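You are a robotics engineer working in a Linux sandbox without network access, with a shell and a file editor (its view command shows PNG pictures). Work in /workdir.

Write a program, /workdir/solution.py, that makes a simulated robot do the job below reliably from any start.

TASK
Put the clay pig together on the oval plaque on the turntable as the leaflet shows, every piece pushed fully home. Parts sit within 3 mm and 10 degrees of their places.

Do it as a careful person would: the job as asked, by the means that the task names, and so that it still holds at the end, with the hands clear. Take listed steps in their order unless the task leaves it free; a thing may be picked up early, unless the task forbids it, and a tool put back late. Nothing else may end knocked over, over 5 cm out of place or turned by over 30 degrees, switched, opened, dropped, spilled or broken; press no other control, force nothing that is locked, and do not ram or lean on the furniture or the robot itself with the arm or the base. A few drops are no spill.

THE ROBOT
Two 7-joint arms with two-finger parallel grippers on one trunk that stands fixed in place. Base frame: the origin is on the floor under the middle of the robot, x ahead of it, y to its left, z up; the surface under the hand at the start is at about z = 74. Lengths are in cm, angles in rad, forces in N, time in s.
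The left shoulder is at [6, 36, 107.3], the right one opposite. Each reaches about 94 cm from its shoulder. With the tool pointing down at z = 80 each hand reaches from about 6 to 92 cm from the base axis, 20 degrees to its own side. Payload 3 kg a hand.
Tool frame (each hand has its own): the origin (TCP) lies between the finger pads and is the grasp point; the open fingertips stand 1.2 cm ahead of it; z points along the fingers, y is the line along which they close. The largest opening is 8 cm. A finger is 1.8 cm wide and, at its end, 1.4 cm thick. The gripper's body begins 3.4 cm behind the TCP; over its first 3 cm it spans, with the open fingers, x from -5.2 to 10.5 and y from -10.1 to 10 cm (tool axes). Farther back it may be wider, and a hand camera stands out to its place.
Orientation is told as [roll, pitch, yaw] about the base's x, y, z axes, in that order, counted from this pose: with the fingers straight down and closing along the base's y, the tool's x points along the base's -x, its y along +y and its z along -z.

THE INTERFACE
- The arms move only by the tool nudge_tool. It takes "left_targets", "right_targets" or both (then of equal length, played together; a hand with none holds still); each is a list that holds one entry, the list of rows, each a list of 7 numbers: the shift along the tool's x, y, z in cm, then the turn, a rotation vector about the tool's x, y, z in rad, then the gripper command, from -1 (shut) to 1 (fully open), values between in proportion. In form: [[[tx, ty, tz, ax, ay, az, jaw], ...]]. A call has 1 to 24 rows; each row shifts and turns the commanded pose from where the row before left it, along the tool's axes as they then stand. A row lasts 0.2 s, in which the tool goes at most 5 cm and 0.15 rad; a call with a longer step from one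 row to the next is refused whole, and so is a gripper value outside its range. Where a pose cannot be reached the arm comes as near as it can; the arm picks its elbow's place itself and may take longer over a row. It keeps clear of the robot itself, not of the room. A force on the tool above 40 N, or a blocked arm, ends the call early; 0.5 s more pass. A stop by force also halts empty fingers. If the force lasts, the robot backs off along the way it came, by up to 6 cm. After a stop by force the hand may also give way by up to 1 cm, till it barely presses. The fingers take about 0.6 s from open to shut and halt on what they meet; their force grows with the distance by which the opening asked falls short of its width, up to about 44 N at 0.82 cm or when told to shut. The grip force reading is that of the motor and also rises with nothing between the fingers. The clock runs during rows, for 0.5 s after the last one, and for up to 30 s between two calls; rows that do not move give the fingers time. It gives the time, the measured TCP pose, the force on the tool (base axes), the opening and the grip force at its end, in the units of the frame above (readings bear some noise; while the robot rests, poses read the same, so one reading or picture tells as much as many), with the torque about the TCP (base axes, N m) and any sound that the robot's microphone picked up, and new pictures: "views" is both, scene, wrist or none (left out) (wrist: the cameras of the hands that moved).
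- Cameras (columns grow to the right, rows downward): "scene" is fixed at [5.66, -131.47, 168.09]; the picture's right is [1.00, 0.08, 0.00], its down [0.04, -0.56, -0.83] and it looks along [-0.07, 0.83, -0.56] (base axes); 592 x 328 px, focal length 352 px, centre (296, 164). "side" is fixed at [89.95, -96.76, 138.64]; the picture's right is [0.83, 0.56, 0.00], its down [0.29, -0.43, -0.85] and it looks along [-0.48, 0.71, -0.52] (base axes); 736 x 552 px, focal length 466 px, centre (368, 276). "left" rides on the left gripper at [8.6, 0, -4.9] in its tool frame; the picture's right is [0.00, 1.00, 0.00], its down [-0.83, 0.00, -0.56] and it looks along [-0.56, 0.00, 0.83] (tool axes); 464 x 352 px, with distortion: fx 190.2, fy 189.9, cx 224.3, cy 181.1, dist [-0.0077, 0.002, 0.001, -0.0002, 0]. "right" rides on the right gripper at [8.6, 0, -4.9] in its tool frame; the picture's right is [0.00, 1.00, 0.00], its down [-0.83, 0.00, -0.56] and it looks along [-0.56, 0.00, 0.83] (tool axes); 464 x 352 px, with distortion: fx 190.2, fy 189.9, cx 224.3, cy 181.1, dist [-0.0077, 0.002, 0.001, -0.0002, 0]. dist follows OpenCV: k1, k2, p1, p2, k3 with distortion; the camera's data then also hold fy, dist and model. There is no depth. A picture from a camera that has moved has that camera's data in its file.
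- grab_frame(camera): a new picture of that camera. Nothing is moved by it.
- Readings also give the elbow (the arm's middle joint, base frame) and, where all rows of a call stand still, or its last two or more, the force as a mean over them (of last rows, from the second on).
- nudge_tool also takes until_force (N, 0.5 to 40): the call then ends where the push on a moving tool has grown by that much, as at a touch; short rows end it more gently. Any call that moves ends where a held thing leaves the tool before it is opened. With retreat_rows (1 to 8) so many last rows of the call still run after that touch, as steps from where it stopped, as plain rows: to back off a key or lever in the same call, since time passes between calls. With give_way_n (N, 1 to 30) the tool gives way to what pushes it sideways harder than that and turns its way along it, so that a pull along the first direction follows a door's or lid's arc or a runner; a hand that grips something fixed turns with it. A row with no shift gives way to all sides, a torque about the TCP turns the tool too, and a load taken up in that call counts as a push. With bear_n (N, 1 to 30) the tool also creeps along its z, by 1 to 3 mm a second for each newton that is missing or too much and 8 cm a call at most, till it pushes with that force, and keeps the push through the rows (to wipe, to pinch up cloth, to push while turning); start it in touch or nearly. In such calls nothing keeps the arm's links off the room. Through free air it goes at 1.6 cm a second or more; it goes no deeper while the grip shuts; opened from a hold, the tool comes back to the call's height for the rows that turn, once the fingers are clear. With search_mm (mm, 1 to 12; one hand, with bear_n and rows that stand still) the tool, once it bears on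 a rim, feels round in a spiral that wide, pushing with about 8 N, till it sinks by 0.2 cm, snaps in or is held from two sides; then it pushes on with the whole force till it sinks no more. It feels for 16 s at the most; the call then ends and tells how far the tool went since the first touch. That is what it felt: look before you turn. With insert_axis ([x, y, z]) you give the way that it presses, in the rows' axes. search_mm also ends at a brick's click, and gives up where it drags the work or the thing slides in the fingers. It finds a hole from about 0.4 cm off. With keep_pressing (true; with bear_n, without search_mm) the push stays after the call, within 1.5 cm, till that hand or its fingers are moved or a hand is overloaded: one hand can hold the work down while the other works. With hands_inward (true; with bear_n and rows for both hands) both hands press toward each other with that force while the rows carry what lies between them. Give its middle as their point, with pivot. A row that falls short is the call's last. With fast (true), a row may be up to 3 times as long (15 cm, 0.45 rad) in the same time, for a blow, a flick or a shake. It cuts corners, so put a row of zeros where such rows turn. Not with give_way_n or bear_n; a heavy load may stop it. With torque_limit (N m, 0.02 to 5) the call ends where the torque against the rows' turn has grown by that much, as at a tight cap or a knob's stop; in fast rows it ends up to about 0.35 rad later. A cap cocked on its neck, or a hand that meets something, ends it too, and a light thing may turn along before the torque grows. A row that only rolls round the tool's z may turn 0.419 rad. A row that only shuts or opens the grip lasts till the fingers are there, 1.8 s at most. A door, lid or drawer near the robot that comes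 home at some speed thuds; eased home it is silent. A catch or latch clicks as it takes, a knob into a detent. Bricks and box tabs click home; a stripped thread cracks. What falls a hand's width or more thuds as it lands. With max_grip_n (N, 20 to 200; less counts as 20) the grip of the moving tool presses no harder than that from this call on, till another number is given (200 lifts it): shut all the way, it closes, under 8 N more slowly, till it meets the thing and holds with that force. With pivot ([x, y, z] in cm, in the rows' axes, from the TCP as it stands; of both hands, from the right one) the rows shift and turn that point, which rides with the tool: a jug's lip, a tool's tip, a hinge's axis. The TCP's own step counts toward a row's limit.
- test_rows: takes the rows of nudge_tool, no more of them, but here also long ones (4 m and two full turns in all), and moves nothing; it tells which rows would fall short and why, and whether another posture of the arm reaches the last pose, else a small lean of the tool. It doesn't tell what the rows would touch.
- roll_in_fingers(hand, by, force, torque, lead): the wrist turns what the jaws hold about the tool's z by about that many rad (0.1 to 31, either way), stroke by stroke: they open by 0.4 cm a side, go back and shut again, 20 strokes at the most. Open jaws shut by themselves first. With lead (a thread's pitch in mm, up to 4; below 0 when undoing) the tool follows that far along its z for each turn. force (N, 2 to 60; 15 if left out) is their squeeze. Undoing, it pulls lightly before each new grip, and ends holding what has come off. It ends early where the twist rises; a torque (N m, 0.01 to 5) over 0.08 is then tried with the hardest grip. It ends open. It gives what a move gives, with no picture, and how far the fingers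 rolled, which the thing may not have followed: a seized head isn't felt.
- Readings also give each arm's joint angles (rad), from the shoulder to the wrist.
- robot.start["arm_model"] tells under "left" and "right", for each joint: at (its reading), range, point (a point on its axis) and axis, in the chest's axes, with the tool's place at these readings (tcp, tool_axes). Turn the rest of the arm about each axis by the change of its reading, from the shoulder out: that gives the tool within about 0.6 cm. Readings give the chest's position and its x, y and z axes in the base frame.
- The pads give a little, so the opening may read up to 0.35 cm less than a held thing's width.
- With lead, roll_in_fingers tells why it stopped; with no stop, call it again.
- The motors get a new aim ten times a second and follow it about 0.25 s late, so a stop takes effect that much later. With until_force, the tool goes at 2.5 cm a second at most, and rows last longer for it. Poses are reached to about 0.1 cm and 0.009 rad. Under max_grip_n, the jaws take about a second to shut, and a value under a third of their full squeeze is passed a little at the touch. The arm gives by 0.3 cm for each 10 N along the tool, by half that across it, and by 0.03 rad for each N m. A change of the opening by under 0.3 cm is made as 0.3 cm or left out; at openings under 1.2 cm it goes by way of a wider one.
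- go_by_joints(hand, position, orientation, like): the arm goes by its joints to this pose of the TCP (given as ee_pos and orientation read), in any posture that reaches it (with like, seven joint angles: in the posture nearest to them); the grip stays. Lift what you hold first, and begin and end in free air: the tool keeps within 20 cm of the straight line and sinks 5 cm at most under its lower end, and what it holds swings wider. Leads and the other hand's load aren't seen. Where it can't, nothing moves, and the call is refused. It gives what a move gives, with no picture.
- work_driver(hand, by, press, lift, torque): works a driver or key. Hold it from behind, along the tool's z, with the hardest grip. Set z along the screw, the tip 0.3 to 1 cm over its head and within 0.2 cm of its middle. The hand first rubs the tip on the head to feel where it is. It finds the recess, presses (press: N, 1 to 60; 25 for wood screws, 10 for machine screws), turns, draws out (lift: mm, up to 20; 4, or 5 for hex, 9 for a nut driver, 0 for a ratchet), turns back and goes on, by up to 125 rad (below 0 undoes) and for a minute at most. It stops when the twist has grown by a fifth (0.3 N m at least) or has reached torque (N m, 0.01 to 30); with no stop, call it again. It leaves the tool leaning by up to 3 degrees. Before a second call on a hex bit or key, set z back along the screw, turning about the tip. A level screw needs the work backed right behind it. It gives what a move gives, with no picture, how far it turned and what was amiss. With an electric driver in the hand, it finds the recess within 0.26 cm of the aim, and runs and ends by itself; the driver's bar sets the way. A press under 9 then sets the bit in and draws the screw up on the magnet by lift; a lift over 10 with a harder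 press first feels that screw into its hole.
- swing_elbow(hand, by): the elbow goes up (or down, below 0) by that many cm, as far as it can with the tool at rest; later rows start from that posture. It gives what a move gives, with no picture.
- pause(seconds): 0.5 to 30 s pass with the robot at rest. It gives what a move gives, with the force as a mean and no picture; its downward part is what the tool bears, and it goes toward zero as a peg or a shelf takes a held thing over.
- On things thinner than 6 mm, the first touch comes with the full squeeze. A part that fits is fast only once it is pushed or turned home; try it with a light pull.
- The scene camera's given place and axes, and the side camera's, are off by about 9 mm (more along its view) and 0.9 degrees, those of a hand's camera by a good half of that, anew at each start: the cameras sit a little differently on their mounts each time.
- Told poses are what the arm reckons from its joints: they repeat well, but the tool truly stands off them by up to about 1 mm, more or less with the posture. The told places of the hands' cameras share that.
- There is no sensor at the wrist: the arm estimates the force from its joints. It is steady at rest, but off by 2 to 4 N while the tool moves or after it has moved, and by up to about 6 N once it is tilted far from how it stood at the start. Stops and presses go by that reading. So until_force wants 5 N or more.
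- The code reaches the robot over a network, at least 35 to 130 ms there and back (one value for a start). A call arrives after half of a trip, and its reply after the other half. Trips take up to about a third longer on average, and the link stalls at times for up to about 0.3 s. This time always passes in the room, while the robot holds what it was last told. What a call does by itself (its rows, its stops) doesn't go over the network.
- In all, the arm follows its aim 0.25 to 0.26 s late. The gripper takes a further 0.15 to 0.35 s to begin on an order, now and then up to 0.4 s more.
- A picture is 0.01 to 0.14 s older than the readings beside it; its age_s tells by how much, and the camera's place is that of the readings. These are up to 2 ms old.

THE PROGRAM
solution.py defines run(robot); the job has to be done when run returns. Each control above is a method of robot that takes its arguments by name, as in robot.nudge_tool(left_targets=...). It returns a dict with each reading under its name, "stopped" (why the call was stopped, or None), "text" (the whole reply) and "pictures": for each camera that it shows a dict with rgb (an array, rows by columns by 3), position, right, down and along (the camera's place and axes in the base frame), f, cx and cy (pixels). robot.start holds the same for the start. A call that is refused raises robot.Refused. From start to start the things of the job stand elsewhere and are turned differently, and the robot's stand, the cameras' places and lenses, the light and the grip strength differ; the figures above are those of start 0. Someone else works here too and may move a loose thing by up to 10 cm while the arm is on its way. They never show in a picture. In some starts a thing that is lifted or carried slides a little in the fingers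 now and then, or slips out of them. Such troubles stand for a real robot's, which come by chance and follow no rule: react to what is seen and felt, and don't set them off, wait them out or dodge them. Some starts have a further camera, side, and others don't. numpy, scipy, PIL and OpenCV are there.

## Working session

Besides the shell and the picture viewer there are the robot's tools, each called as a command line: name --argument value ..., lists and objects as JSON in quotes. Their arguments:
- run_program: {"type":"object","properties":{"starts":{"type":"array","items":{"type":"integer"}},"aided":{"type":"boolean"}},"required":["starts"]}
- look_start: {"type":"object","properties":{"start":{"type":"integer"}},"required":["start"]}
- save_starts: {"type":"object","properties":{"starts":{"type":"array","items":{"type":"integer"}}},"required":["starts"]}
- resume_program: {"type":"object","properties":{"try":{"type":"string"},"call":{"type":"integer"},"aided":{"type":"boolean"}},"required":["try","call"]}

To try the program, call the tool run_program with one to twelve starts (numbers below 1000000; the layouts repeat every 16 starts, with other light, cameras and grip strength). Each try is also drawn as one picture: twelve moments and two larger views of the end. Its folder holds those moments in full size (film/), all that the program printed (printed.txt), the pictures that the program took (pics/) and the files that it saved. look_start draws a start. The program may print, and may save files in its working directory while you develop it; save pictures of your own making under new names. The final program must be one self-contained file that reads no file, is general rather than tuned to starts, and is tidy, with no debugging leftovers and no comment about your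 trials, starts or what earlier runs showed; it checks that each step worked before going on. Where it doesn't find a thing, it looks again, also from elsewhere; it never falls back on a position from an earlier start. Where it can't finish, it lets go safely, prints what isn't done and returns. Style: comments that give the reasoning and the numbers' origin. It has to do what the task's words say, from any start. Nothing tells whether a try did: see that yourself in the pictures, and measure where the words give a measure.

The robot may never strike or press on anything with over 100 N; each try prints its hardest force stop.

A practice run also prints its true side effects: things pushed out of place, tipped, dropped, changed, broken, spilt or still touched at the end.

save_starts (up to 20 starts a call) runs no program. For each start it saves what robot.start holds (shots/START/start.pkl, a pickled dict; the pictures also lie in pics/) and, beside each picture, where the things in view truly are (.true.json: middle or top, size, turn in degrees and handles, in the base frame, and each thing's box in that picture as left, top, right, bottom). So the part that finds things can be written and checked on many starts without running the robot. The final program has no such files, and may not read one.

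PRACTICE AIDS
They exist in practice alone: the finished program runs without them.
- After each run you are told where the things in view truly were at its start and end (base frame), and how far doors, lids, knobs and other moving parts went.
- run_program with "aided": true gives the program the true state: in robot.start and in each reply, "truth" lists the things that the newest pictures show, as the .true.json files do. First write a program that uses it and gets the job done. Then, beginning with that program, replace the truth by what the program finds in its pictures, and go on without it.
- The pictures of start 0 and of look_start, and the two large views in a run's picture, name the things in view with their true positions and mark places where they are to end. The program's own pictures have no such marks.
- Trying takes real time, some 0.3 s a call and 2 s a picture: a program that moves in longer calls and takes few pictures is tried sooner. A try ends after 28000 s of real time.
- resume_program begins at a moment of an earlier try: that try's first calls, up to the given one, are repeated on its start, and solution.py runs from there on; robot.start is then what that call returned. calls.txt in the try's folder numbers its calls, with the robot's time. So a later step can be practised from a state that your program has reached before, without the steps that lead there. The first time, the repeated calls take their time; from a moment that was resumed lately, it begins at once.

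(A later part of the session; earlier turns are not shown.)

```bash
cd /workdir && cat src/n_work.py
```

```text
# ----------------------------------------------------------------------------------------------
# Handling the parts
# ----------------------------------------------------------------------------------------------
TOUCH = 8                   # N: twice what the force reading may be off while the tool moves
STEADY_MOUNTS = belief(0.08, 0.003)     # what is left after calibration: the arms' own 1 mm
SLIDES = [(x, 0, z, 0, a * DEG, 0) for x, z, a in ((0, 0.5, 0), (0.5, 0, 0), (-0.5, 0, 0), (0, -0.5, 0),
                                                   (0, 0, 20), (0, 0, -20))]
HOME = 0.06                 # a part that stands off its seat by less needs no further push
SAG = 7 * DEG               # of a part whose dowel sits sideways in its hole, which is 0.6 mm wider
# Of the 10 degrees that a part may be off, the snout's sag takes 9, which leaves 4 across it.
ROLL_LIMITS = {"snout": 3 * DEG, "trotter": 8 * DEG}
AWKWARD = 12.5              # a plan that costs more hangs on the pads' edges: better to shift the part first
TRIES = 30                  # moves and looks that one step may take


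def roll_of(T):
    return np.arctan2(T[1, 0] - T[0, 1], T[0, 0] + T[1, 1])


def turned_like(goal, part):
    """The goal, turned about its axis as near to the part's pose as the part's symmetry allows."""
    roll, turns = roll_of(inverse(goal) @ part.T), KINDS[part.kind].turns
    return goal @ pose(about(2, np.round(roll * turns / (2 * np.pi)) * 2 * np.pi / turns if turns else roll))


def is_upright(goal):
    return goal[2, 2] > 0.98


class Job(Lookout):
    def __init__(self, rig):
        super().__init__(rig)
        self.seated = {}            # the part on each finished step's seat
        self.inspected = []         # the loose parts that have been looked at closely
        self.lost_near = None       # where a part has to be looked for
        self.hunts = 0              # searches since a part was last found
        self.proofs = []            # the step whose part is still to be looked at closely, once for each try
        self.tries = collections.Counter()
        self.pig_moved = False
        self.regrip = False         # the held part has to be put down and taken anew
        self.slid = False           # the turntable has been slid aside for a part that still lies there

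    def host(self, index):
        return next(thing for thing in [self.room.plaque] + self.room.built if thing.kind == STEPS[index][1])

    def goal(self, index):
        return self.host(index).T @ STEPS[index][2]

    def holder(self):
        return next((hand for hand in HANDS if self.rig.load[hand]), None)

    def held(self, hand):
        """The hand's load where it now is."""
        load = self.rig.load[hand]
        return thing_at(load.kind, self.rig.tool(hand) @ load.T)

    def loads(self):
        return [self.held(hand) for hand in HANDS if self.rig.load[hand]]

    # Picking up and putting down

    def fetch(self, plan):
        """Picks a loose part up, and finds how it lies in the fingers."""
        rig, hand, part, reach = self.rig, plan.hand, plan.part, plan.pick
        rig.park(other(hand))
        rig.jaws(hand, reach.opening)
        rig.approach(hand, reach)
        grip, seen = inverse(part.T) @ reach.T, part.T
        self.confirm(part, [self.eyes.take(hand)])
        if np.linalg.norm(middle(part) - place(seen, part.solids[0].middle)) > 0.3:
            self.inspected = [thing for thing in self.inspected if thing is not part]
            raise Setback(f"the {part.kind} has moved a little")
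        part.T = seen
        landed = rig.glide(hand, reach.T, pace=1, until_force=TOUCH)
        if landed:
            rig.jaws(hand, 0)
        self.room.loose.remove(part)
        if not landed or abs(rig.gap(hand) + 0.1 - plan.width) > 0.4:
            rig.jaws(hand, reach.opening)
            rig.glide(hand, reach.entry)
            raise Setback(f"the grip on the {part.kind} failed", middle(part))
        # The fingers draw it to the middle between them, but leave it where it was along them.
        rig.load[hand] = thing_at(part.kind, inverse(rig.tool(hand)) @ part.T)
        rig.load[hand].T[1, 3] = inverse(grip)[1, 3]
        rig.glide(hand, reach.entry, pace=1.5)
        self.slid = False
        self.gauge_load(hand, [self.eyes.take(hand)], 0.1)

    def still_holds(self, hand):
        if self.rig.gap(hand) < 0.5:
            part, self.rig.load[hand] = self.held(hand), None
            raise Setback(f"the {part.kind} slipped out", middle(part))

    def gauge_load(self, hand, views, doubt):
        """Finds how the part lies in the fingers. Doubt scales how far it may be off from what is known;
        it is free to be far off only where that explains the pictures clearly better: then it has slid."""
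        self.still_holds(hand)
        rig, part, slid = self.rig, self.held(hand), self.held(hand)
        axes, others = rig.tool(hand)[:3, :3], self.beside(part)
        share, _ = refit(part, views, others, belief((0.06, 0.03, 0.06), (0.015, 0.02, 0.03), axes) / doubt ** 2)
        if share < 0.65 and refit(slid, views, others, belief((0.15, 0.03, 0.15), (0.03, 0.1, 0.06), axes),
                                  SLIDES @ np.kron(np.eye(2), axes).T)[0] > max(share + 0.15, 0.55):
            part = slid
        if doubt >= 1 and KINDS[part.kind].turns:
            rolls = np.outer([12 * DEG, -12 * DEG], np.r_[0, 0, 0, part.T[:3, 2]])
            refit(part, views, others, belief(0.03, (0.01, 0.01, 0.05), part.T[:3, :3]), rolls, good=1)
        if part.kind in MARKED and (doubt >= 1 or part.kind == "snout"):
            read_tokens(part, views, others)
        rig.load[hand].T = inverse(rig.tool(hand)) @ part.T

    def release(self, hand, away):
        """Opens the fingers, wider where there is room, and draws the hand back to that pose."""
        rig = self.rig
        room = self.room.clearance(blend(rig.tool(hand), away, np.linspace(0, 1, 5)), rig.gap(hand) + 2 * LET_GO)
        rig.jaws(hand, rig.gap(hand) + LET_GO * (2 if room.min() > 0.3 else 1))
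        rig.load[hand], self.regrip = None, False
        rig.glide(hand, away, pace=1.5)

    def lay_down(self, hand, reach=None):
        """Puts the held part down on a free spot."""
        rig, room, load = self.rig, self.room, self.rig.load[hand]
        if not reach:
            rot = tippings(load.kind, pose(TOOL_DOWN)[None], load.T[None], rig.gap(hand) + LET_GO)[0][0]
            reach = (find_rest(rig, hand, self.held(hand), load.T, rot, rig.gap(hand) + LET_GO)
                     or find_rest(rig, hand, self.held(hand), load.T, TOOL_DOWN, rig.gap(hand) + LET_GO))
        if not reach:
            raise Setback(f"there is no place for the {load.kind}")
        rig.approach(hand, reach)
        self.gauge_load(hand, [self.eyes.take(hand)], 0.1)
        part = self.held(hand)
        lowest = min(place(part.T, skin(part))[:, 2].min(), place(rig.tool(hand), gripper_skin(reach.opening))[:, 2].min())
        rig.glide(hand, shifted(rig.aim[hand], (room.floor(middle(part)) - lowest) * EZ), pace=1, until_force=TOUCH)
        part = self.held(hand)
        self.release(hand, reach.entry)
        if unhandiness(part.kind, part.T[:3, :3]) < 35 * DEG:
            room.loose.append(settled(room, part.kind, part.T))
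        else:
            self.search(middle(part), 4)

    def shift(self, plan):
        self.fetch(plan)
        self.lay_down(plan.hand, plan.seat)

    # Seating

    def gauge_seat(self, views, index):
        """Where the seat is. The plaque lies loose on a plate that spins, so it is fitted anew each time,
        with all that is on it; then body or head by itself, which has 3 degrees of play on the rod."""
        room, host, others = self.room, self.host(index), self.room.furniture() + self.loads()
        fit([room.plaque], views, others, [ON_THE_PLATE], (8, 4, 2), STEADY_MOUNTS, room.built)
        # Plaque, body and head fit nearly as well when turned; the apple and the rod stand out by colour.
        marks = [Thing("rod", room.plaque.solids[1:2], room.plaque.T)] if not room.built else room.built[1:2]
        for thing in marks:
            yes, no = colour_votes(thing, views, others + [t for t in room.things() if t is not thing], room.meets_table)
            if no > max(1.5 * yes, 40):
                self.pig_moved = True
                raise Setback("the pig is not where it was")
        if host is room.plaque:
            return self.goal(index)
        seen = thing_at(host.kind, host.T)
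        fit([seen], views, others + [thing for thing in room.things() if thing is not host],
            [belief(0.05, (0.01, 0.01, 0.03))], (3, 1.5))
        host.T = host.T @ pose(about(2, roll_of(inverse(host.T) @ seen.T)))
        return seen.T @ STEPS[index][2]

    def gauge(self, hand, index, watchers, doubt=0.4):
        """The cameras measure the held part against its seat. Returns the seat, turned as the part is
        where that makes no difference, and the part's pose in its frame."""
        self.still_holds(hand)
        views = [self.eyes.take(watcher) for watcher in watchers]
        goal = self.gauge_seat(views, index)
        self.gauge_load(hand, views, doubt)
        goal = turned_like(goal, self.held(hand))
        return goal, inverse(goal) @ self.held(hand).T

    def line_up(self, hand, index, watchers, goal, off, target):
        """Brings the held part to the target pose, in its seat's frame. The arm stops up to 1 mm off its
        aim, so the aim moves by what is missing; of the last 2 mm only by most, as the joints stick and slip."""
        rig = self.rig
        for _ in range(4):
            share = 0.7 if np.linalg.norm((off - target)[:3, 3]) < 0.2 else 1
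            rig.glide(hand, goal @ blend(off, target, [share])[0] @ inverse(goal @ off) @ rig.aim[hand], pace=0.6,
                      until_force=TOUCH)
            goal, off = self.gauge(hand, index, watchers)
            if np.linalg.norm((off - target)[:2, 3]) < 0.085 and turn_between(off, target) < 3 * DEG:
                break
        return goal, off

    def slide_on(self, hand, index, watchers, goal, off, height):
        """Moves the held part along its seat's axis to that height, and measures again."""
        rig = self.rig
        rig.glide(hand, shifted(rig.aim[hand], (height - off[2, 3]) * goal[:3, 2]), pace=0.5, until_force=TOUCH)
        return self.gauge(hand, index, watchers)

    def push_home(self, hand, index, watchers, goal, off):
        """Pushes till the part is home or gets no further. From the side, the pig gives way to less force
        than the arm can feel, so there it goes by short steps and only the pictures tell."""
        stride = 10 if is_upright(goal) else 0.45
        height = KINDS[STEPS[index][0]].stroke - min(stride, 0.7)
        for _ in range(6):
            before = off[2, 3]
            goal, off = self.slide_on(hand, index, watchers, goal, off, height)
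            if off[2, 3] < HOME or before - off[2, 3] < min(0.35 * (before - height), 0.5):
                break
            height = max(off[2, 3] - stride, -HOME)
        return goal, off

    def seat(self, hand, index, reach):
        """Puts the held part on its seat while the other hand looks on from the side."""
        rig, kind, views = self.rig, STEPS[index][0], []
        stroke = KINDS[kind].stroke
        rig.approach(hand, reach)
        self.still_holds(hand)
        points = place(self.goal(index), lathe([(0.3, 0.6), (stroke + 0.3, 0.6), (stroke + 1.5, 0.8)], sides=4))
        self.eyes.study(other(hand), points, views, np.array([19, 23, 28]) + stroke / 3, 18, most=1,
                        pitches=LOW_PITCHES, busy=reach.run[:-1])
        watchers = [hand] + [other(hand)] * len(views)
        goal, off = self.gauge(hand, index, watchers, 1)
        if turn_between(off, np.eye(4)) > 12 * DEG or np.linalg.norm(off[:2, 3]) > 0.8:
            raise Setback(f"the {kind} has shifted in the fingers")
        # A miss is most likely along the sight of the hand's own camera, so further tries begin that way.
        # They also lean by 1.5 degrees, which frees a part that binds on the rod.
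        sight = unit((place(inverse(goal) @ rig.tool(hand), self.eyes.mounts[hand][:3, 3]) - off[:3, 3]) * (1, 1, 0))
        for aside in (0 * sight, 0 * sight, sight, -sight, np.cross(EZ, sight), np.cross(sight, EZ)):
            target = pose(turn(1.5 * DEG * np.cross(EZ, aside)), 0.17 * aside + (stroke + 0.4) * EZ)
            goal, off = self.push_home(hand, index, watchers, *self.line_up(hand, index, watchers, goal, off, target))
            if off[2, 3] < 0.25 and np.linalg.norm(off[:2, 3]) < 0.5:
                return self.let_go(hand, index, watchers)
            goal, off = self.slide_on(hand, index, watchers, goal, off, stroke + 0.8)
        self.regrip = True
        raise Setback(f"the {kind} does not go home")

    def let_go(self, hand, index, watchers):
        rig, goal = self.rig, turned_like(self.goal(index), self.held(hand))
        part, pivot = thing_at(STEPS[index][0], goal), place(goal, -DOWEL / 2 * EZ)
        if not is_upright(goal):        # no weight will draw it in, so it gets the 1 mm that the pictures may miss
            rig.glide(hand, shifted(rig.aim[hand], -0.1 * goal[:3, 2]), until_force=TOUCH)
            part.T = pose(turn(SAG * unit(np.cross(EZ, goal[:3, 2]))), pivot) @ shifted(goal, -pivot)
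        self.release(hand, shifted(rig.aim[hand], (KINDS[part.kind].stroke + STAND_OFF) * goal[:3, 2]))
        self.seated[index] = part
        self.room.built.append(part)
        views = [self.eyes.take(watcher) for watcher in watchers]
        self.proofs = [index] * 6 * (part.kind in MARKED)
        rig.park(other(hand))
        self.check(index, views)

    def check(self, index, views):
        """Makes sure that a part has stayed on its seat; if need be by looks at where it hides the hole."""
        room, part, goal = self.room, self.seated[index], self.goal(index)
        for distances in ((), (14, 18), (18, 23)):
            if distances:
                more = self.look(place(goal, [0.3 * EZ]), distances, 14, [part], goal[None, :3, 2], most=1, pitches=LOW_PITCHES)
                fit([room.plaque], more, room.furniture(), [ON_THE_PLATE], (4, 2), riders=room.built)
                views = views + more
            yes, no = colour_votes(part, views, self.beside(part), room.meets_table)
            if yes > max(10, 2.5 * no):
                return
        if no > max(yes, 12):
            room.built.remove(self.seated.pop(index))
            raise Setback(f"the {part.kind} is not on its seat", middle(part))

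    def prove(self, index):
        """A part rolls a little as it is let go and sags. So a snout or trotter gets a close look from the
        front, and is turned on its seat if its marks are off."""
        rig, part = self.rig, self.seated[index]
        points, normals = tokens(thing_at(part.kind, self.goal(index)))
        views = self.look(points[:1], (12, 15), 19, [part], normals[:1], most=1 + (part.kind == "snout"), pitches=LOW_PITCHES)
        goal = self.gauge_seat(views, index)
        (read_nostrils if part.kind == "snout" else read_cleft)(part, views, self.beside(part))
        roll = roll_of(inverse(part.T) @ turned_like(goal, part))
        plans = (plan_twist(rig, part, share * roll) for share in (1, 0.5, 0.25))
        plan = next(filter(None, plans), None) if abs(roll) > ROLL_LIMITS[part.kind] else None
        if not plan:
            return self.proofs.clear()
        hand = plan.hand
        rig.park(other(hand))
        rig.jaws(hand, plan.pick.opening)
        rig.approach(hand, plan.pick)
        if rig.glide(hand, plan.pick.T, pace=1, until_force=TOUCH):
            rig.jaws(hand, 0)
            rig.glide(hand, plan.seat.T, shifted(plan.seat.T, -HOME * part.T[:3, 2]), until_force=TOUCH)
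            part.T = plan.seat.T @ inverse(plan.pick.T) @ part.T
        self.release(hand, shifted(rig.aim[hand], (DOWEL + STAND_OFF) * part.T[:3, 2]))
        self.check(index, [self.eyes.take(hand)])

    # The turntable

    def view_pig(self, hand):
        views = []
        self.eyes.study(hand, place(self.room.plaque.T, lathe([(2, 7), (9, 3.5)], sides=6)), views, [24, 30], 14, most=3)
        return views

    def find_pig(self, hand):
        """Finds the turntable and the pig again after a push, in which the plate may have spun."""
        room, views = self.room, self.view_pig(hand)
        fit([room.turntable], views, [room.leaflet, room.plaque] + room.built, [belief((2, 2, 0.01), 0.001)], (12, 6, 3))
        for moves in ([(0, 0, 0, 0, 0, a * DEG) for a in range(10, 360, 10)],
                      grid([-1.2, 0, 1.2], [-1.2, 0, 1.2], [0], [0], [0], [0])):
            refit(room.plaque, views, room.furniture() + self.loads(), ON_THE_PLATE, moves, 0.6, room.built)
        self.pig_moved = False

    def push_turntable(self, by):
        rig, room = self.rig, self.room
        hand, reach = plan_push(rig, by) or (None, None)
        if not reach:
            raise Setback("the turntable cannot be pushed")
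        rig.park(other(hand))
        rig.jaws(hand, PUSH_OPENING)
        rig.approach(hand, reach)
        if rig.glide(hand, reach.T, pace=1, until_force=TOUCH):
            rig.glide(hand, shifted(reach.T, by + PUSH_PLAY * unit(by)), pace=0.4)
            room.slide_turntable(max((rig.tool(hand) - reach.T)[:3, 3] @ unit(by) - PUSH_PLAY, 0) * unit(by))
        back = shifted(rig.aim[hand], -PUSH_PLAY * unit(by))
        rig.glide(hand, back, shifted(back, 4 * EZ))
        self.pig_moved = True
        self.find_pig(hand)

    def make_room(self, index, parts):
        """None of the parts can go to the goal with one grip: moves one of them, or what is in the way."""
        rig, room = self.rig, self.room
        plan = next(filter(None, (plan_shift(rig, part, self.goal(index)) for part in parts)), None)
        if not plan:
            loose, room.loose = room.loose, parts[:1]
            hemmed_in, room.loose = plan_shift(rig, parts[0]), loose
            if not hemmed_in:
                by = plan_slide(rig, parts[0])
                if by is None:          # most likely it does not lie as it was thought to
                    room.loose.remove(parts[0])
                    raise Setback(f"the {parts[0].kind} cannot be got at", middle(parts[0]))
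                self.slid = True
                return self.push_turntable(by)
            near = sorted(loose, key=lambda thing: np.linalg.norm(middle(thing) - middle(parts[0])))[1:4]
            plan = next(filter(None, (plan_shift(rig, thing) for thing in near)), None)
            if not plan:
                raise Setback(f"the {parts[0].kind} is hemmed in")
        self.shift(plan)

    # The whole job

    def advance(self, index):
        """Does the next thing that the step needs; after the last step, index is None."""
        rig, room, hand = self.rig, self.room, self.holder()
        if self.pig_moved:
            return self.find_pig(other(hand) if hand else HANDS[0])
        if self.lost_near is not None:
            near, self.lost_near = self.lost_near, None
            return self.search(near, 11)
        if self.proofs and self.proofs[0] in self.seated:
            return self.prove(self.proofs.pop())
        if hand:
            wanted = index is not None and rig.load[hand].kind == STEPS[index][0] and not self.regrip
            reach = wanted and plan_seat(rig, hand, self.goal(index))
            return self.seat(hand, index, reach) if reach else self.lay_down(hand)
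        if not self.slid and np.linalg.norm(room.way_back()) > 2 and plan_push(rig, room.way_back()):
            return self.push_turntable(room.way_back())
        if index is None:
            return self.look_over()
        parts = [part for part in room.loose if part.kind == STEPS[index][0]]
        if not parts:
            return self.hunt()
        for part in parts:
            if part not in self.inspected:
                self.inspect(part)
                self.inspected.append(part)
        self.hunts = 0
        plans = filter(None, (plan_move(rig, part, self.goal(index)) for part in parts))
        plan = min(plans, key=lambda plan: plan.cost, default=None)
        if not plan:
            return self.make_room(index, parts)
        better = plan.cost > AWKWARD and self.tries[index] < 4 and plan_shift(rig, plan.part, self.goal(index))
        return self.shift(better) if better and better.cost < plan.cost else self.fetch(plan)

    def hunt(self):
        """Looks for a part that has got lost, on the plate and on the table by turns. True once that is hopeless."""
        self.hunts += 1
        if self.hunts > 6:
            return True
        return self.search_plate() if self.hunts % 2 else self.find_parts(self.survey(again=True))

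    def look_over(self):
        """A last look at the whole pig from both sides. True if all is in its place."""
        views = []
        for hand in HANDS:
            self.rig.park(other(hand))
            views += self.view_pig(hand)
        fit([self.room.plaque], views, self.room.furniture(), [ON_THE_PLATE], (8, 4, 2), riders=self.room.built)
        for index, part in list(self.seated.items()):
            yes, no = colour_votes(part, views, self.beside(part), self.room.meets_table)
            if no > max(yes, 12):
                self.check(index, views)
        return True

    def undone(self):
        return [index for index in range(len(STEPS)) if index not in self.seated]

    def work(self):
        self.find_furniture()
        views = self.eyes.first + self.survey()
        self.settle_furniture(views)
        self.find_parts(views)
        tries = self.tries
        while True:
            index = min(self.undone(), default=None)
            tries[index] += 1
            if tries[index] > TRIES:
                return
            if tries[index] % 12 == 0:      # something has been taken for what it is not: begin afresh
                self.room.loose.clear()
            try:
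                if self.advance(index) is True:
                    return
            except Setback as setback:
                print(f"Step {len(self.seated) + 1}: {setback}.")
                self.lost_near = setback.near if setback.near is not None else self.lost_near

    def finish(self):
        """Puts down what is still held and takes the hands clear."""
        for _ in range(3):
            with contextlib.suppress(Setback):
                if self.holder():
                    self.lay_down(self.holder())
                for hand in HANDS:
                    self.rig.park(hand)
                return
```

```bash
cd /workdir && cat src/e_view.py src/d_parts.py
```

```text
# ----------------------------------------------------------------------------------------------
# Pictures, and fitting shapes to their edges
# ----------------------------------------------------------------------------------------------
FINEST = 12.0               # px to the cm; finer pixels tell no more, since the shapes are only good to 0.4 mm


def step(x):
    return 0.5 + 0.5 * np.tanh(x)


class View:
    """A hand camera's picture. Colours are told by ratios, which shade leaves alone: warmth,
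    log(R / B), is 0.6 on the wood and 0.1 on the clay; redness is 0 on both and 0.27 on red parts."""

    def __init__(self, picture, hand, T, balance=(1, 1, 1)):
        self.hand, self.T = hand, T
        self.focal = np.array([picture["f"], picture.get("fy", picture["f"])])
        self.centre = np.array([picture["cx"], picture["cy"]])
        self.dist = np.array(picture.get("dist", np.zeros(5)), float)
        self.rgb = picture["rgb"] * np.array(balance, np.float32)
        self.size = np.array(self.rgb.shape[1::-1])
        self.screens = []           # the fingers: things that hide others in this picture only

    def project(self, points, T=None):
        """Pixels of points given in the base frame, or in a frame with the pose T."""
        p = place(inverse(self.T) if T is None else inverse(self.T) @ T, points)
        return self.pixels(p)

    def pixels(self, p):
        depth = np.maximum(p[..., 2], 0.5)
        x, y = p[..., 0] / depth, p[..., 1] / depth
        k1, k2, p1, p2, k3 = self.dist
        r = np.minimum(x * x + y * y, 4)
        grow = 1 + r * (k1 + r * (k2 + r * k3))
        return np.stack([x * grow + 2 * p1 * x * y + p2 * (r + 2 * x * x),
                         y * grow + p1 * (r + 2 * y * y) + 2 * p2 * x * y], -1) * self.focal + self.centre

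    def rays(self, pixels):
        flat = (pixels - self.centre) / self.focal
        for _ in range(2):
            flat = flat + (pixels - self.pixels(np.c_[flat, np.ones(len(flat))])) / self.focal
        return unit(np.c_[flat, np.ones(len(flat))] @ self.T[:3, :3].T)

    def holds(self, pixels, border=2):
        return np.all((pixels > border) & (pixels < self.size - 1 - border), -1)

    def coarse_pixels(self):
        return grid(*[np.arange(1.5, n, 4) for n in self.size[::-1]])[:, ::-1]

    def spread_least(self, values):
        """Values at the coarse pixels as a picture, in which each pixel gets the least of those round it."""
        coarse = values.reshape(-1, len(np.arange(1.5, self.size[0], 4))).astype(np.float32)
        return cv2.resize(cv2.erode(coarse, np.ones((3, 3))), tuple(self.size))

    def covered(self, things):
        """A mask of the pixels that the things and the fingers fill, with a margin."""
        hit = first_hits(self.screens + list(things), self.T[:3, 3], self.rays(self.coarse_pixels()))[0]
        return self.spread_least(np.isinf(hit)) < 0.2

    def scale(self, point):
        """Pixels to the cm at that point."""
        return self.focal[0] / np.linalg.norm(point - self.T[:3, 3], axis=-1)

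    def sample(self, pixels, image=None):
        flat = pixels.reshape(-1, 2).astype(np.float32)
        image = self.rgb if image is None else image
        if not len(flat):
            return np.zeros(pixels.shape[:-1] + image.shape[2:])
        out = [cv2.remap(image, flat[None, i:i + 30000], None, cv2.INTER_LINEAR,
                         borderMode=cv2.BORDER_REPLICATE)[0] for i in range(0, len(flat), 30000)]
        return np.concatenate(out).reshape(pixels.shape[:-1] + image.shape[2:])


def tones(rgb):
    """Lightness, warmth and redness. The 6 keeps the grain of dark pixels out of the ratios."""
    r, g, b = np.moveaxis(np.log(rgb + 6), -1, 0)
    return (r + g + b) / 3, r - b, (r - g) - 0.62 * (g - b)


def looks_like(colour, light, warmth, redness):
    if colour in ("clay", "white", "cream", "paper"):
        return step((0.38 - warmth) / 0.07) * step((0.14 - redness) / 0.05)
    if colour == "red":
        return step((redness - 0.13) / 0.05)
    if colour == "wood":
        return step((warmth - 0.27) / 0.08) * step((0.15 - redness) / 0.05)
    return np.ones_like(light)


def first_hits(things, origin, rays, but=None):
    """For each ray the distance to the first solid that it meets, and that solid's colour."""
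    distance, colour = np.full(len(rays), np.inf), np.full(len(rays), "", "U5")
    for thing in things:
        own, own_rays = place(inverse(thing.T), origin), rays @ thing.T[:3, :3]
        for solid in thing.solids:
            if but is None or thing is not but[0] or solid is not but[1]:
                t = solid.entry(own, own_rays)
                colour[t < distance] = solid.colour
                distance = np.minimum(distance, t)
    return distance, colour


def unhidden(camera, points, things):
    rays = points - camera[:3, 3]
    return first_hits(things, camera[:3, 3], unit(rays))[0] > np.linalg.norm(rays, axis=1) - 0.2


def outline(view, thing, others, spacing=2.0):
    """The thing's edges as they should show: points in its own frame, the outward direction in the
    picture, and the colour inside. Hidden edges are left out, and those against the same colour."""
    points, normals, colours = [np.zeros((0, 3))], [np.zeros((0, 2))], []
    eye = view.T[:3, 3]
    around = [thing] + view.screens + list(others)
    for solid in thing.solids:
        seen = place(inverse(view.T) @ thing.T, solid.points)
        uv = view.pixels(seen)
        if solid.colour == "vague" or seen[:, 2].min() < 1 or np.any(uv.max(0) < 0) or np.any(uv.min(0) > view.size):
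            continue
        ring = cv2.convexHull(uv.astype(np.float32), returnPoints=False).ravel()
        ring = np.r_[ring, ring[0]]
        length = np.r_[0, np.cumsum(np.linalg.norm(np.diff(uv[ring], axis=0), axis=1))]
        if length[-1] < 5:
            continue
        count = int(np.clip(length[-1] / spacing, 8, 110))
        s = (np.arange(count) + 0.5) * length[-1] / count
        ahead, behind = (np.c_[[np.interp((s + d) % length[-1], length, c) for c in uv[ring].T]].T
                         for d in (0.7, -0.7))
        normal = unit((ahead - behind) @ [[0, -1], [1, 0]])
        own = np.c_[[np.interp(s, length, c) for c in solid.points[ring].T]].T
        world, pixels = place(thing.T, own), view.project(own, thing.T)
        keep = view.holds(pixels, 3)
        if not keep.any():
            continue
        own, normal, world, pixels = own[keep], normal[keep], world[keep], pixels[keep]
        far = np.linalg.norm(world - eye, axis=1)
        distance, colour = first_hits(around, eye, view.rays(np.r_[pixels, pixels + 1.5 * normal]), (thing, solid))
        (on, beside), behind = distance.reshape(2, -1), colour[len(own):]
        keep = (on > far - 0.04) & (beside > far - 0.6) & (behind != solid.colour)
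        points.append(own[keep])
        normals.append(normal[keep])
        colours += [solid.colour] * keep.sum()
    return np.concatenate(points), np.concatenate(normals), np.array(colours, "U5")


def find_edges(view, pixels, normals, colours, reach):
    """For each expected edge point: how many pixels outward the edge really is, and a weight."""
    offsets = np.arange(-np.ceil(reach) - 2, np.ceil(reach) + 2.1, 0.5)
    line = pixels[:, None] + offsets[:, None] * normals[:, None]
    beside = 0.7 * normals[:, None] @ [[0, -1], [1, 0]]
    rgb = (view.sample(line - beside) + view.sample(line + beside)) / 2
    tone = np.stack(tones(rgb), -1)
    inner, change = tone[:, 1:-7], tone[:, 6:-2] - tone[:, 2:-6]
    strength = np.linalg.norm(change * [0.8, 1.6, 3.0], axis=-1)
    for colour in set(colours):
        rows = colours == colour
        if colour == "dark":
            strength[rows] = np.maximum(change[rows, :, 0], 0)
        else:
            strength[rows] *= looks_like(colour, *np.moveaxis(inner[rows], -1, 0))
    best = np.argmax(strength * np.exp(-0.5 * (offsets[4:-4] / reach) ** 2), 1)
    rows = np.arange(len(pixels))
    # The edge lies where the colour is halfway between those 2 px to either side.
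    window = rgb[rows[:, None], best[:, None] + np.arange(9)]
    span = window[:, :2].mean(1) - window[:, -2:].mean(1)
    share = np.einsum("nsc,nc->ns", window - window[:, -2:].mean(1)[:, None], span)
    share /= np.maximum(np.sum(span ** 2, 1), 1)[:, None]
    fine = np.clip(0.5 * share[:, 1:-1].sum(1) - 1.75, -1, 1)
    return offsets[4:-4][best] + fine, step((strength[rows, best] - 0.16) / 0.06)


def match_edges(view, thing, others, reach):
    """The thing's outline points, their outward directions, where the edges are and their weights."""
    points, normals, colours = outline(view, thing, others)
    if not len(points):
        return points, normals, normals, np.zeros(0)
    pixels = view.project(points, thing.T)
    offsets, weights = find_edges(view, pixels, normals, colours, reach)
    return points, normals, pixels + offsets[:, None] * normals, weights


def belief(shift, swing, axes=np.eye(3)):
    """The weight of a first guess, from its spread along (cm) and about (rad) three axes."""
    both = np.kron(np.eye(2), axes)
    return both @ np.diag(1 / np.r_[np.broadcast_to(shift, 3), np.broadcast_to(swing, 3)] ** 2) @ both.T


def middle(thing):
    return place(thing.T, thing.solids[0].middle)


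def fit(things, views, others, beliefs, reaches=(4, 2.5, 1.5), mount_belief=None, riders=()):
    """Moves the things till their outlines lie on the pictures' edges, looking as many pixels to
    either side as each of reaches says. Riders move with the first thing. With mount_belief the
    cameras' seats on their hands are corrected too. Returns, for each thing, how many outline
    points found their edge, of how many."""
    mounts = HANDS * (mount_belief is not None)
    weight = linalg.block_diag(*beliefs, *[mount_belief] * len(mounts))
    moved = np.zeros(len(weight))
    members = list(enumerate(things)) + [(0, rider) for rider in riders]
    around = [thing for _, thing in members] + list(others)
    for reach in reaches:
        matches = [(i, thing, view, *match_edges(view, thing, [t for t in around if t is not thing], reach))
                   for i, thing in members for view in views]
        for _ in range(4):
            normal, pull, tally = weight.copy(), -weight @ moved, np.zeros((len(things), 2))
            pivots = [middle(thing) for thing in things]
            for i, thing, view, points, normals, edges, trust in matches:
                world = place(thing.T, points)
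                p = place(inverse(view.T), world)
                miss = np.sum((edges - view.pixels(p)) * normals, 1)
                slope = normals * view.focal / p[:, 2:]
                slope = np.c_[slope, -np.sum(slope * p[:, :2], 1) / p[:, 2]]
                in_base = slope @ view.T[:3, :3].T
                rows = np.zeros((len(p), len(weight) // 6, 6))
                rows[:, i] = np.c_[in_base, np.cross(world - pivots[i], in_base)]
                if mounts:
                    rows[:, len(things) + mounts.index(view.hand)] = -np.c_[slope, np.cross(p, slope)]
                rows = rows.reshape(len(p), len(weight))
                # Wrong edges are many pixels off and right ones a fraction of one.
                scale = view.scale(pivots[i])
                w = trust / (1 + (miss / (0.4 * reach)) ** 2) / (1 + (scale / FINEST) ** 3)
                # The shapes' 0.4 mm, and 0.3 px for blur and shade, may make a whole outline too large or too small.
                swell = rows.T @ w / (w.sum() + 1 / (0.3 ** 2 + (0.04 * scale) ** 2))
                normal += rows.T @ (w[:, None] * (rows - swell))
                pull += rows.T @ (w * miss) - swell * (w @ miss)
                tally[i] += np.sum(trust * np.exp(-0.5 * (miss / 0.8) ** 2)), len(miss)
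            change = np.linalg.solve(normal, pull).reshape(-1, 6)
            moved += change.ravel()
            for i, thing in members:
                thing.T = pose(turn(change[i, 3:]), pivots[i] + change[i, :3]) @ shifted(thing.T, -pivots[i])
            for view in views if mounts else ():
                d = change[len(things) + mounts.index(view.hand)]
                view.T = view.T @ pose(turn(d[3:]), d[:3])
    return tally


def refit(thing, views, others, weight, moves=(), good=0.7, riders=()):
    """Fits the thing from where it is thought to be, and, unless that share of its outline then lies
    on edges, also after each of the moves (shift and turn about its middle). Returns the best share,
    which a short outline cannot make large, and the number of outline points."""
    start, pivot, results = thing.T, middle(thing), []
    for move in np.r_[np.zeros((1, 6)), np.reshape(moves, (-1, 6))]:
        carry([thing, *riders], pose(turn(move[3:]), pivot + move[:3]) @ shifted(start, -pivot))
        found, count = fit([thing], views, others, [weight], (5, 2.5, 1.5), riders=riders)[0]
        results.append((found / (count + 10) - 0.04 * move.any(), count, thing.T))
        if results[0][0] > good:
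            break
    share, count, best = max(results, key=lambda result: result[0])
    carry([thing, *riders], best)
    return share, count


def colour_votes(thing, views, others, table):
    """A test that needs no edges. Of the pixels well inside the thing in which something of another
    colour would show without it (a hole, a peg, the table), how many show it and how many do not."""
    solid, votes = thing.solids[0], np.zeros(2)
    core = Thing("", [Solid(solid.middle + (solid.points - solid.middle) * 0.75, solid.colour)], thing.T)
    for view in views:
        rim, eye = view.project(core.solids[0].points, thing.T), view.T[:3, 3]
        stride = max(1.0, view.scale(middle(thing)) / FINEST)
        pixels = grid(*[np.arange(max(a, 3), min(b, size - 4), stride) for a, b, size in zip(rim.min(0), rim.max(0), view.size)])
        if not len(pixels):
            continue
        rays = view.rays(pixels)
        far, behind = first_hits(view.screens + list(others), eye, rays)
        inside = (first_hits([core], eye, rays)[0] < far) & (first_hits([thing], eye, rays)[1] == solid.colour)
        behind[(behind == "") & table(eye, rays)] = "wood"
        pale = np.isin(behind, ("clay", "cream", "white"))
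        telling = inside & (np.isin(behind, ("wood", "dark", "red")) if solid.colour == "clay" else pale)
        if telling.any():
            light, *tint = tones(view.sample(pixels))
            like = looks_like(solid.colour, light, *tint)
            like *= np.where(behind == "dark", step((light - np.median(light[inside]) + 0.4) / 0.1), 1)
            votes += like[telling].sum(), (1 - like[telling]).sum()
    return votes


# ----------------------------------------------------------------------------------------------
# The kit. Sizes are the parts' outlines as the hand cameras show them; profiles are (height,
# radius). A part's origin is the middle of the face that it sits on, its z points away from that
# face, and the pig looks along -y.
# ----------------------------------------------------------------------------------------------
DOWEL = 1.22                # how far dowels and pegs stand out
DOWEL_RADIUS = 0.275
HOLE_RADIUS = 0.29
PLAQUE_TOP, ROD_TOP, ROD_AT = 1.32, 10.0, 1.2
PLAQUE_RADII = np.array([7.98, 6.22])
BODY_TOP, COLLAR_TOP, HEAD_TOP = 5.51, 1.155, 4.68
PEGS = {"trotter": [(2.62, -3.62), (-2.62, -3.62)], "apple": [(5.74, 0)]}
ARM_FACES = [face_at((s * 1.70, -1.58, 3.63), s * 46, 25.5) for s in (1, -1)]
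TAIL_FACE = face_at((0, 2.56, 2.0), 180, 26)
EAR_FACES = [face_at((s * 1.945, 0, 3.81), s * 90, 41) for s in (1, -1)]
SNOUT_FACE = face_at((0, -2.37, 2.17), 0, 20)
HAT_FACE = pose(at=(0, 0, HEAD_TOP))
SNOUT_TOP, NOSTRIL_AT = 1.46, 0.42
TROTTER_STRETCH = 1.345     # its length over its width
UNDERSIDE = pose(about(0, np.pi))


def rounded(profile, stretch=1.0, sides=28):
    return lathe(profile, stretch, sides, rings=2 * len(profile) - 1)


def pin(foot, tip):
    """A dowel or peg on the z axis, chamfered at its tip."""
    shoulder = tip - 0.19 * np.sign(tip - foot)
    return lathe([(foot, DOWEL_RADIUS), (shoulder, DOWEL_RADIUS), (tip, DOWEL_RADIUS - 0.125)], sides=16)


def make_shapes():
    dowel = Solid(pin(0, -DOWEL), "wood")
    torso = cut(rounded([(0, 1.88), (0.6, 2.49), (1.4, 2.79), (2.3, 2.81), (3.3, 2.72), (4.4, 2.39),
                         (BODY_TOP, 1.58)], sides=48), ARM_FACES)
    head_faces = EAR_FACES + [SNOUT_FACE, HAT_FACE]
    skull = cut(rounded([(0, 1.53), (0.5, 2.18), (1.2, 2.6), (2.1, 2.75), (3.1, 2.59), (4.0, 2.12),
                         (HEAD_TOP + 0.02, 1.23)], sides=48), head_faces)
    rod = np.r_[box((-0.4, -0.4, PLAQUE_TOP), (0.4, 0.4, ROD_TOP - 0.25)),
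                box((-0.17, -0.17, ROD_TOP - 0.1), (0.17, 0.17, ROD_TOP))]
    return {
        "plaque": [Solid(lathe([(0, 0.994), (PLAQUE_TOP - 0.35, 1), (PLAQUE_TOP, 0.971)], sides=48)
                         * np.r_[PLAQUE_RADII, 1], "cream"),
                   Solid(rod + (0, ROD_AT, 0), "wood")]
        + [Solid(pin(0, 1.27) + (*at, PLAQUE_TOP), "wood") for at in PEGS["trotter"] + PEGS["apple"]],
        "body": [Solid(cut(torso, [TAIL_FACE]), "clay"),
                 Solid(torso[(place(inverse(TAIL_FACE), torso)[:, 1] < -2.7) & (torso[:, 1] > 0)], "clay"),
                 mark(pose(about(2, np.pi / 4), (0, 0, BODY_TOP)), 0.594, sides=4)]
        + [mark(face, HOLE_RADIUS) for face in ARM_FACES + [TAIL_FACE]],
        "head": [Solid(skull, "clay")] + [mark(face, HOLE_RADIUS) for face in head_faces]
        + [Solid(ball((s * 1.147, -2.05, 3.6), 0.235), "dark") for s in (1, -1)],
        "collar": [Solid(rounded([(0, 1.83), (0.58, 2.11), (COLLAR_TOP, 1.86)]), "red"),
                   mark(pose(at=(0, 0, COLLAR_TOP)), 0.63), mark(UNDERSIDE, 0.63)],
        "apple": [Solid(rounded([(0, 0.79), (0.4, 1.11), (1.0, 1.3), (1.6, 1.31), (2.16, 1.14), (2.45, 0.62),
                                 (2.5, 0.05)]), "red"),
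                  Solid(ball((0, 0, 2.62), (0.13, 0.13, 0.35)), "dark"), mark(UNDERSIDE, HOLE_RADIUS)],
        "trotter": [Solid(rounded([(0, 0.98), (0.4, 1.18), (0.9, 1.225), (1.4, 1.155), (1.93, 0.87), (2.15, 0.43),
                                   (2.2, 0.03)], TROTTER_STRETCH), "clay"), mark(UNDERSIDE, HOLE_RADIUS)],
        "arm": [Solid(rounded([(0, 0.70), (0.7, 0.83), (1.5, 0.865), (2.1, 0.83), (2.67, 0.70), (2.93, 0.34),
                               (2.98, 0.03)]), "clay"), dowel],
        "ear": [Solid(rounded([(0, 0.86), (0.4, 1.01), (0.9, 1.07), (1.5, 0.97), (2.1, 0.65), (2.7, 0.16)],
                              0.54), "clay"), dowel],
        "snout": [Solid(rounded([(0, 1.01), (0.73, 1.135), (SNOUT_TOP, 1.02)]), "clay"), dowel]
        + [mark(pose(at=(s * NOSTRIL_AT, 0, SNOUT_TOP)), 0.2, 1.45) for s in (1, -1)],
        "tail": [Solid(lathe([(0, 0.65), (2.19, 0.667)]), "clay"), dowel],
        "hat": [Solid(rounded([(0, 0.88), (0.5, 0.92), (1.1, 0.86), (1.7, 0.71), (2.4, 0.45)]), "red"), dowel,
                Solid(lathe([(2.4, 0.45), (2.8, 0.2)]), "red"), Solid(ball((0, 0, 2.99), 0.28), "white")],
    }


SHAPES = make_shapes()


@dataclass
class Kind:
    waist: float            # the height at which the part is widest, and so is gripped
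    width: float            # across x there
    depth: float            # across y there
    turns: int              # in how many turns about z it looks the same; 0 for a round part
    stroke: float           # how far it slides from the first touch till it is home
    tilts: tuple            # degrees from upright at which it rests on a top; the first is the handiest


KINDS = {
    "body": Kind(2.9, 5.5, 5.5, 1, ROD_TOP - PLAQUE_TOP, (0,)),
    "apple": Kind(1.35, 2.6, 2.6, 0, 1.27, (0,)),
    "trotter": Kind(1.0, 2.35, 3.2, 1, 1.27, (0, 180)),
    "arm": Kind(1.5, 1.68, 1.68, 0, DOWEL, (90, 0)),
    "collar": Kind(0.6, 4.1, 4.1, 0, ROD_TOP - PLAQUE_TOP - BODY_TOP, (0,)),
    "tail": Kind(1.5, 1.35, 1.35, 0, DOWEL, (90, 0)),
    "head": Kind(2.15, 5.35, 5.35, 1, ROD_TOP - PLAQUE_TOP - BODY_TOP - COLLAR_TOP, (0,)),
    "snout": Kind(0.73, 2.25, 2.25, 2, DOWEL, (90, 0, 180)),
    "ear": Kind(0.95, 2.13, 1.2, 2, DOWEL, (90, 0)),
    "hat": Kind(0.6, 1.8, 1.8, 0, DOWEL, (106, 0)),
}

MARKED = ("trotter", "snout")       # only a small mark tells how these are turned

# The leaflet's order: each part's kind, the part that takes it, and its place on that one.
STEPS = ([("body", "plaque", pose(at=(0, ROD_AT, PLAQUE_TOP)))]
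         + [(kind, "plaque", pose(at=(*at, PLAQUE_TOP))) for kind in ("apple", "trotter") for at in PEGS[kind]]
         + [("arm", "body", face) for face in ARM_FACES]
         + [("collar", "plaque", pose(at=(0, ROD_AT, PLAQUE_TOP + BODY_TOP))), ("tail", "body", TAIL_FACE),
            ("head", "plaque", pose(at=(0, ROD_AT, PLAQUE_TOP + BODY_TOP + COLLAR_TOP))),
            ("snout", "head", SNOUT_FACE)]
         + [("ear", "head", face) for face in EAR_FACES] + [("hat", "head", HAT_FACE)])


def thing_at(kind, T):
    return Thing(kind, SHAPES[kind], T)
```

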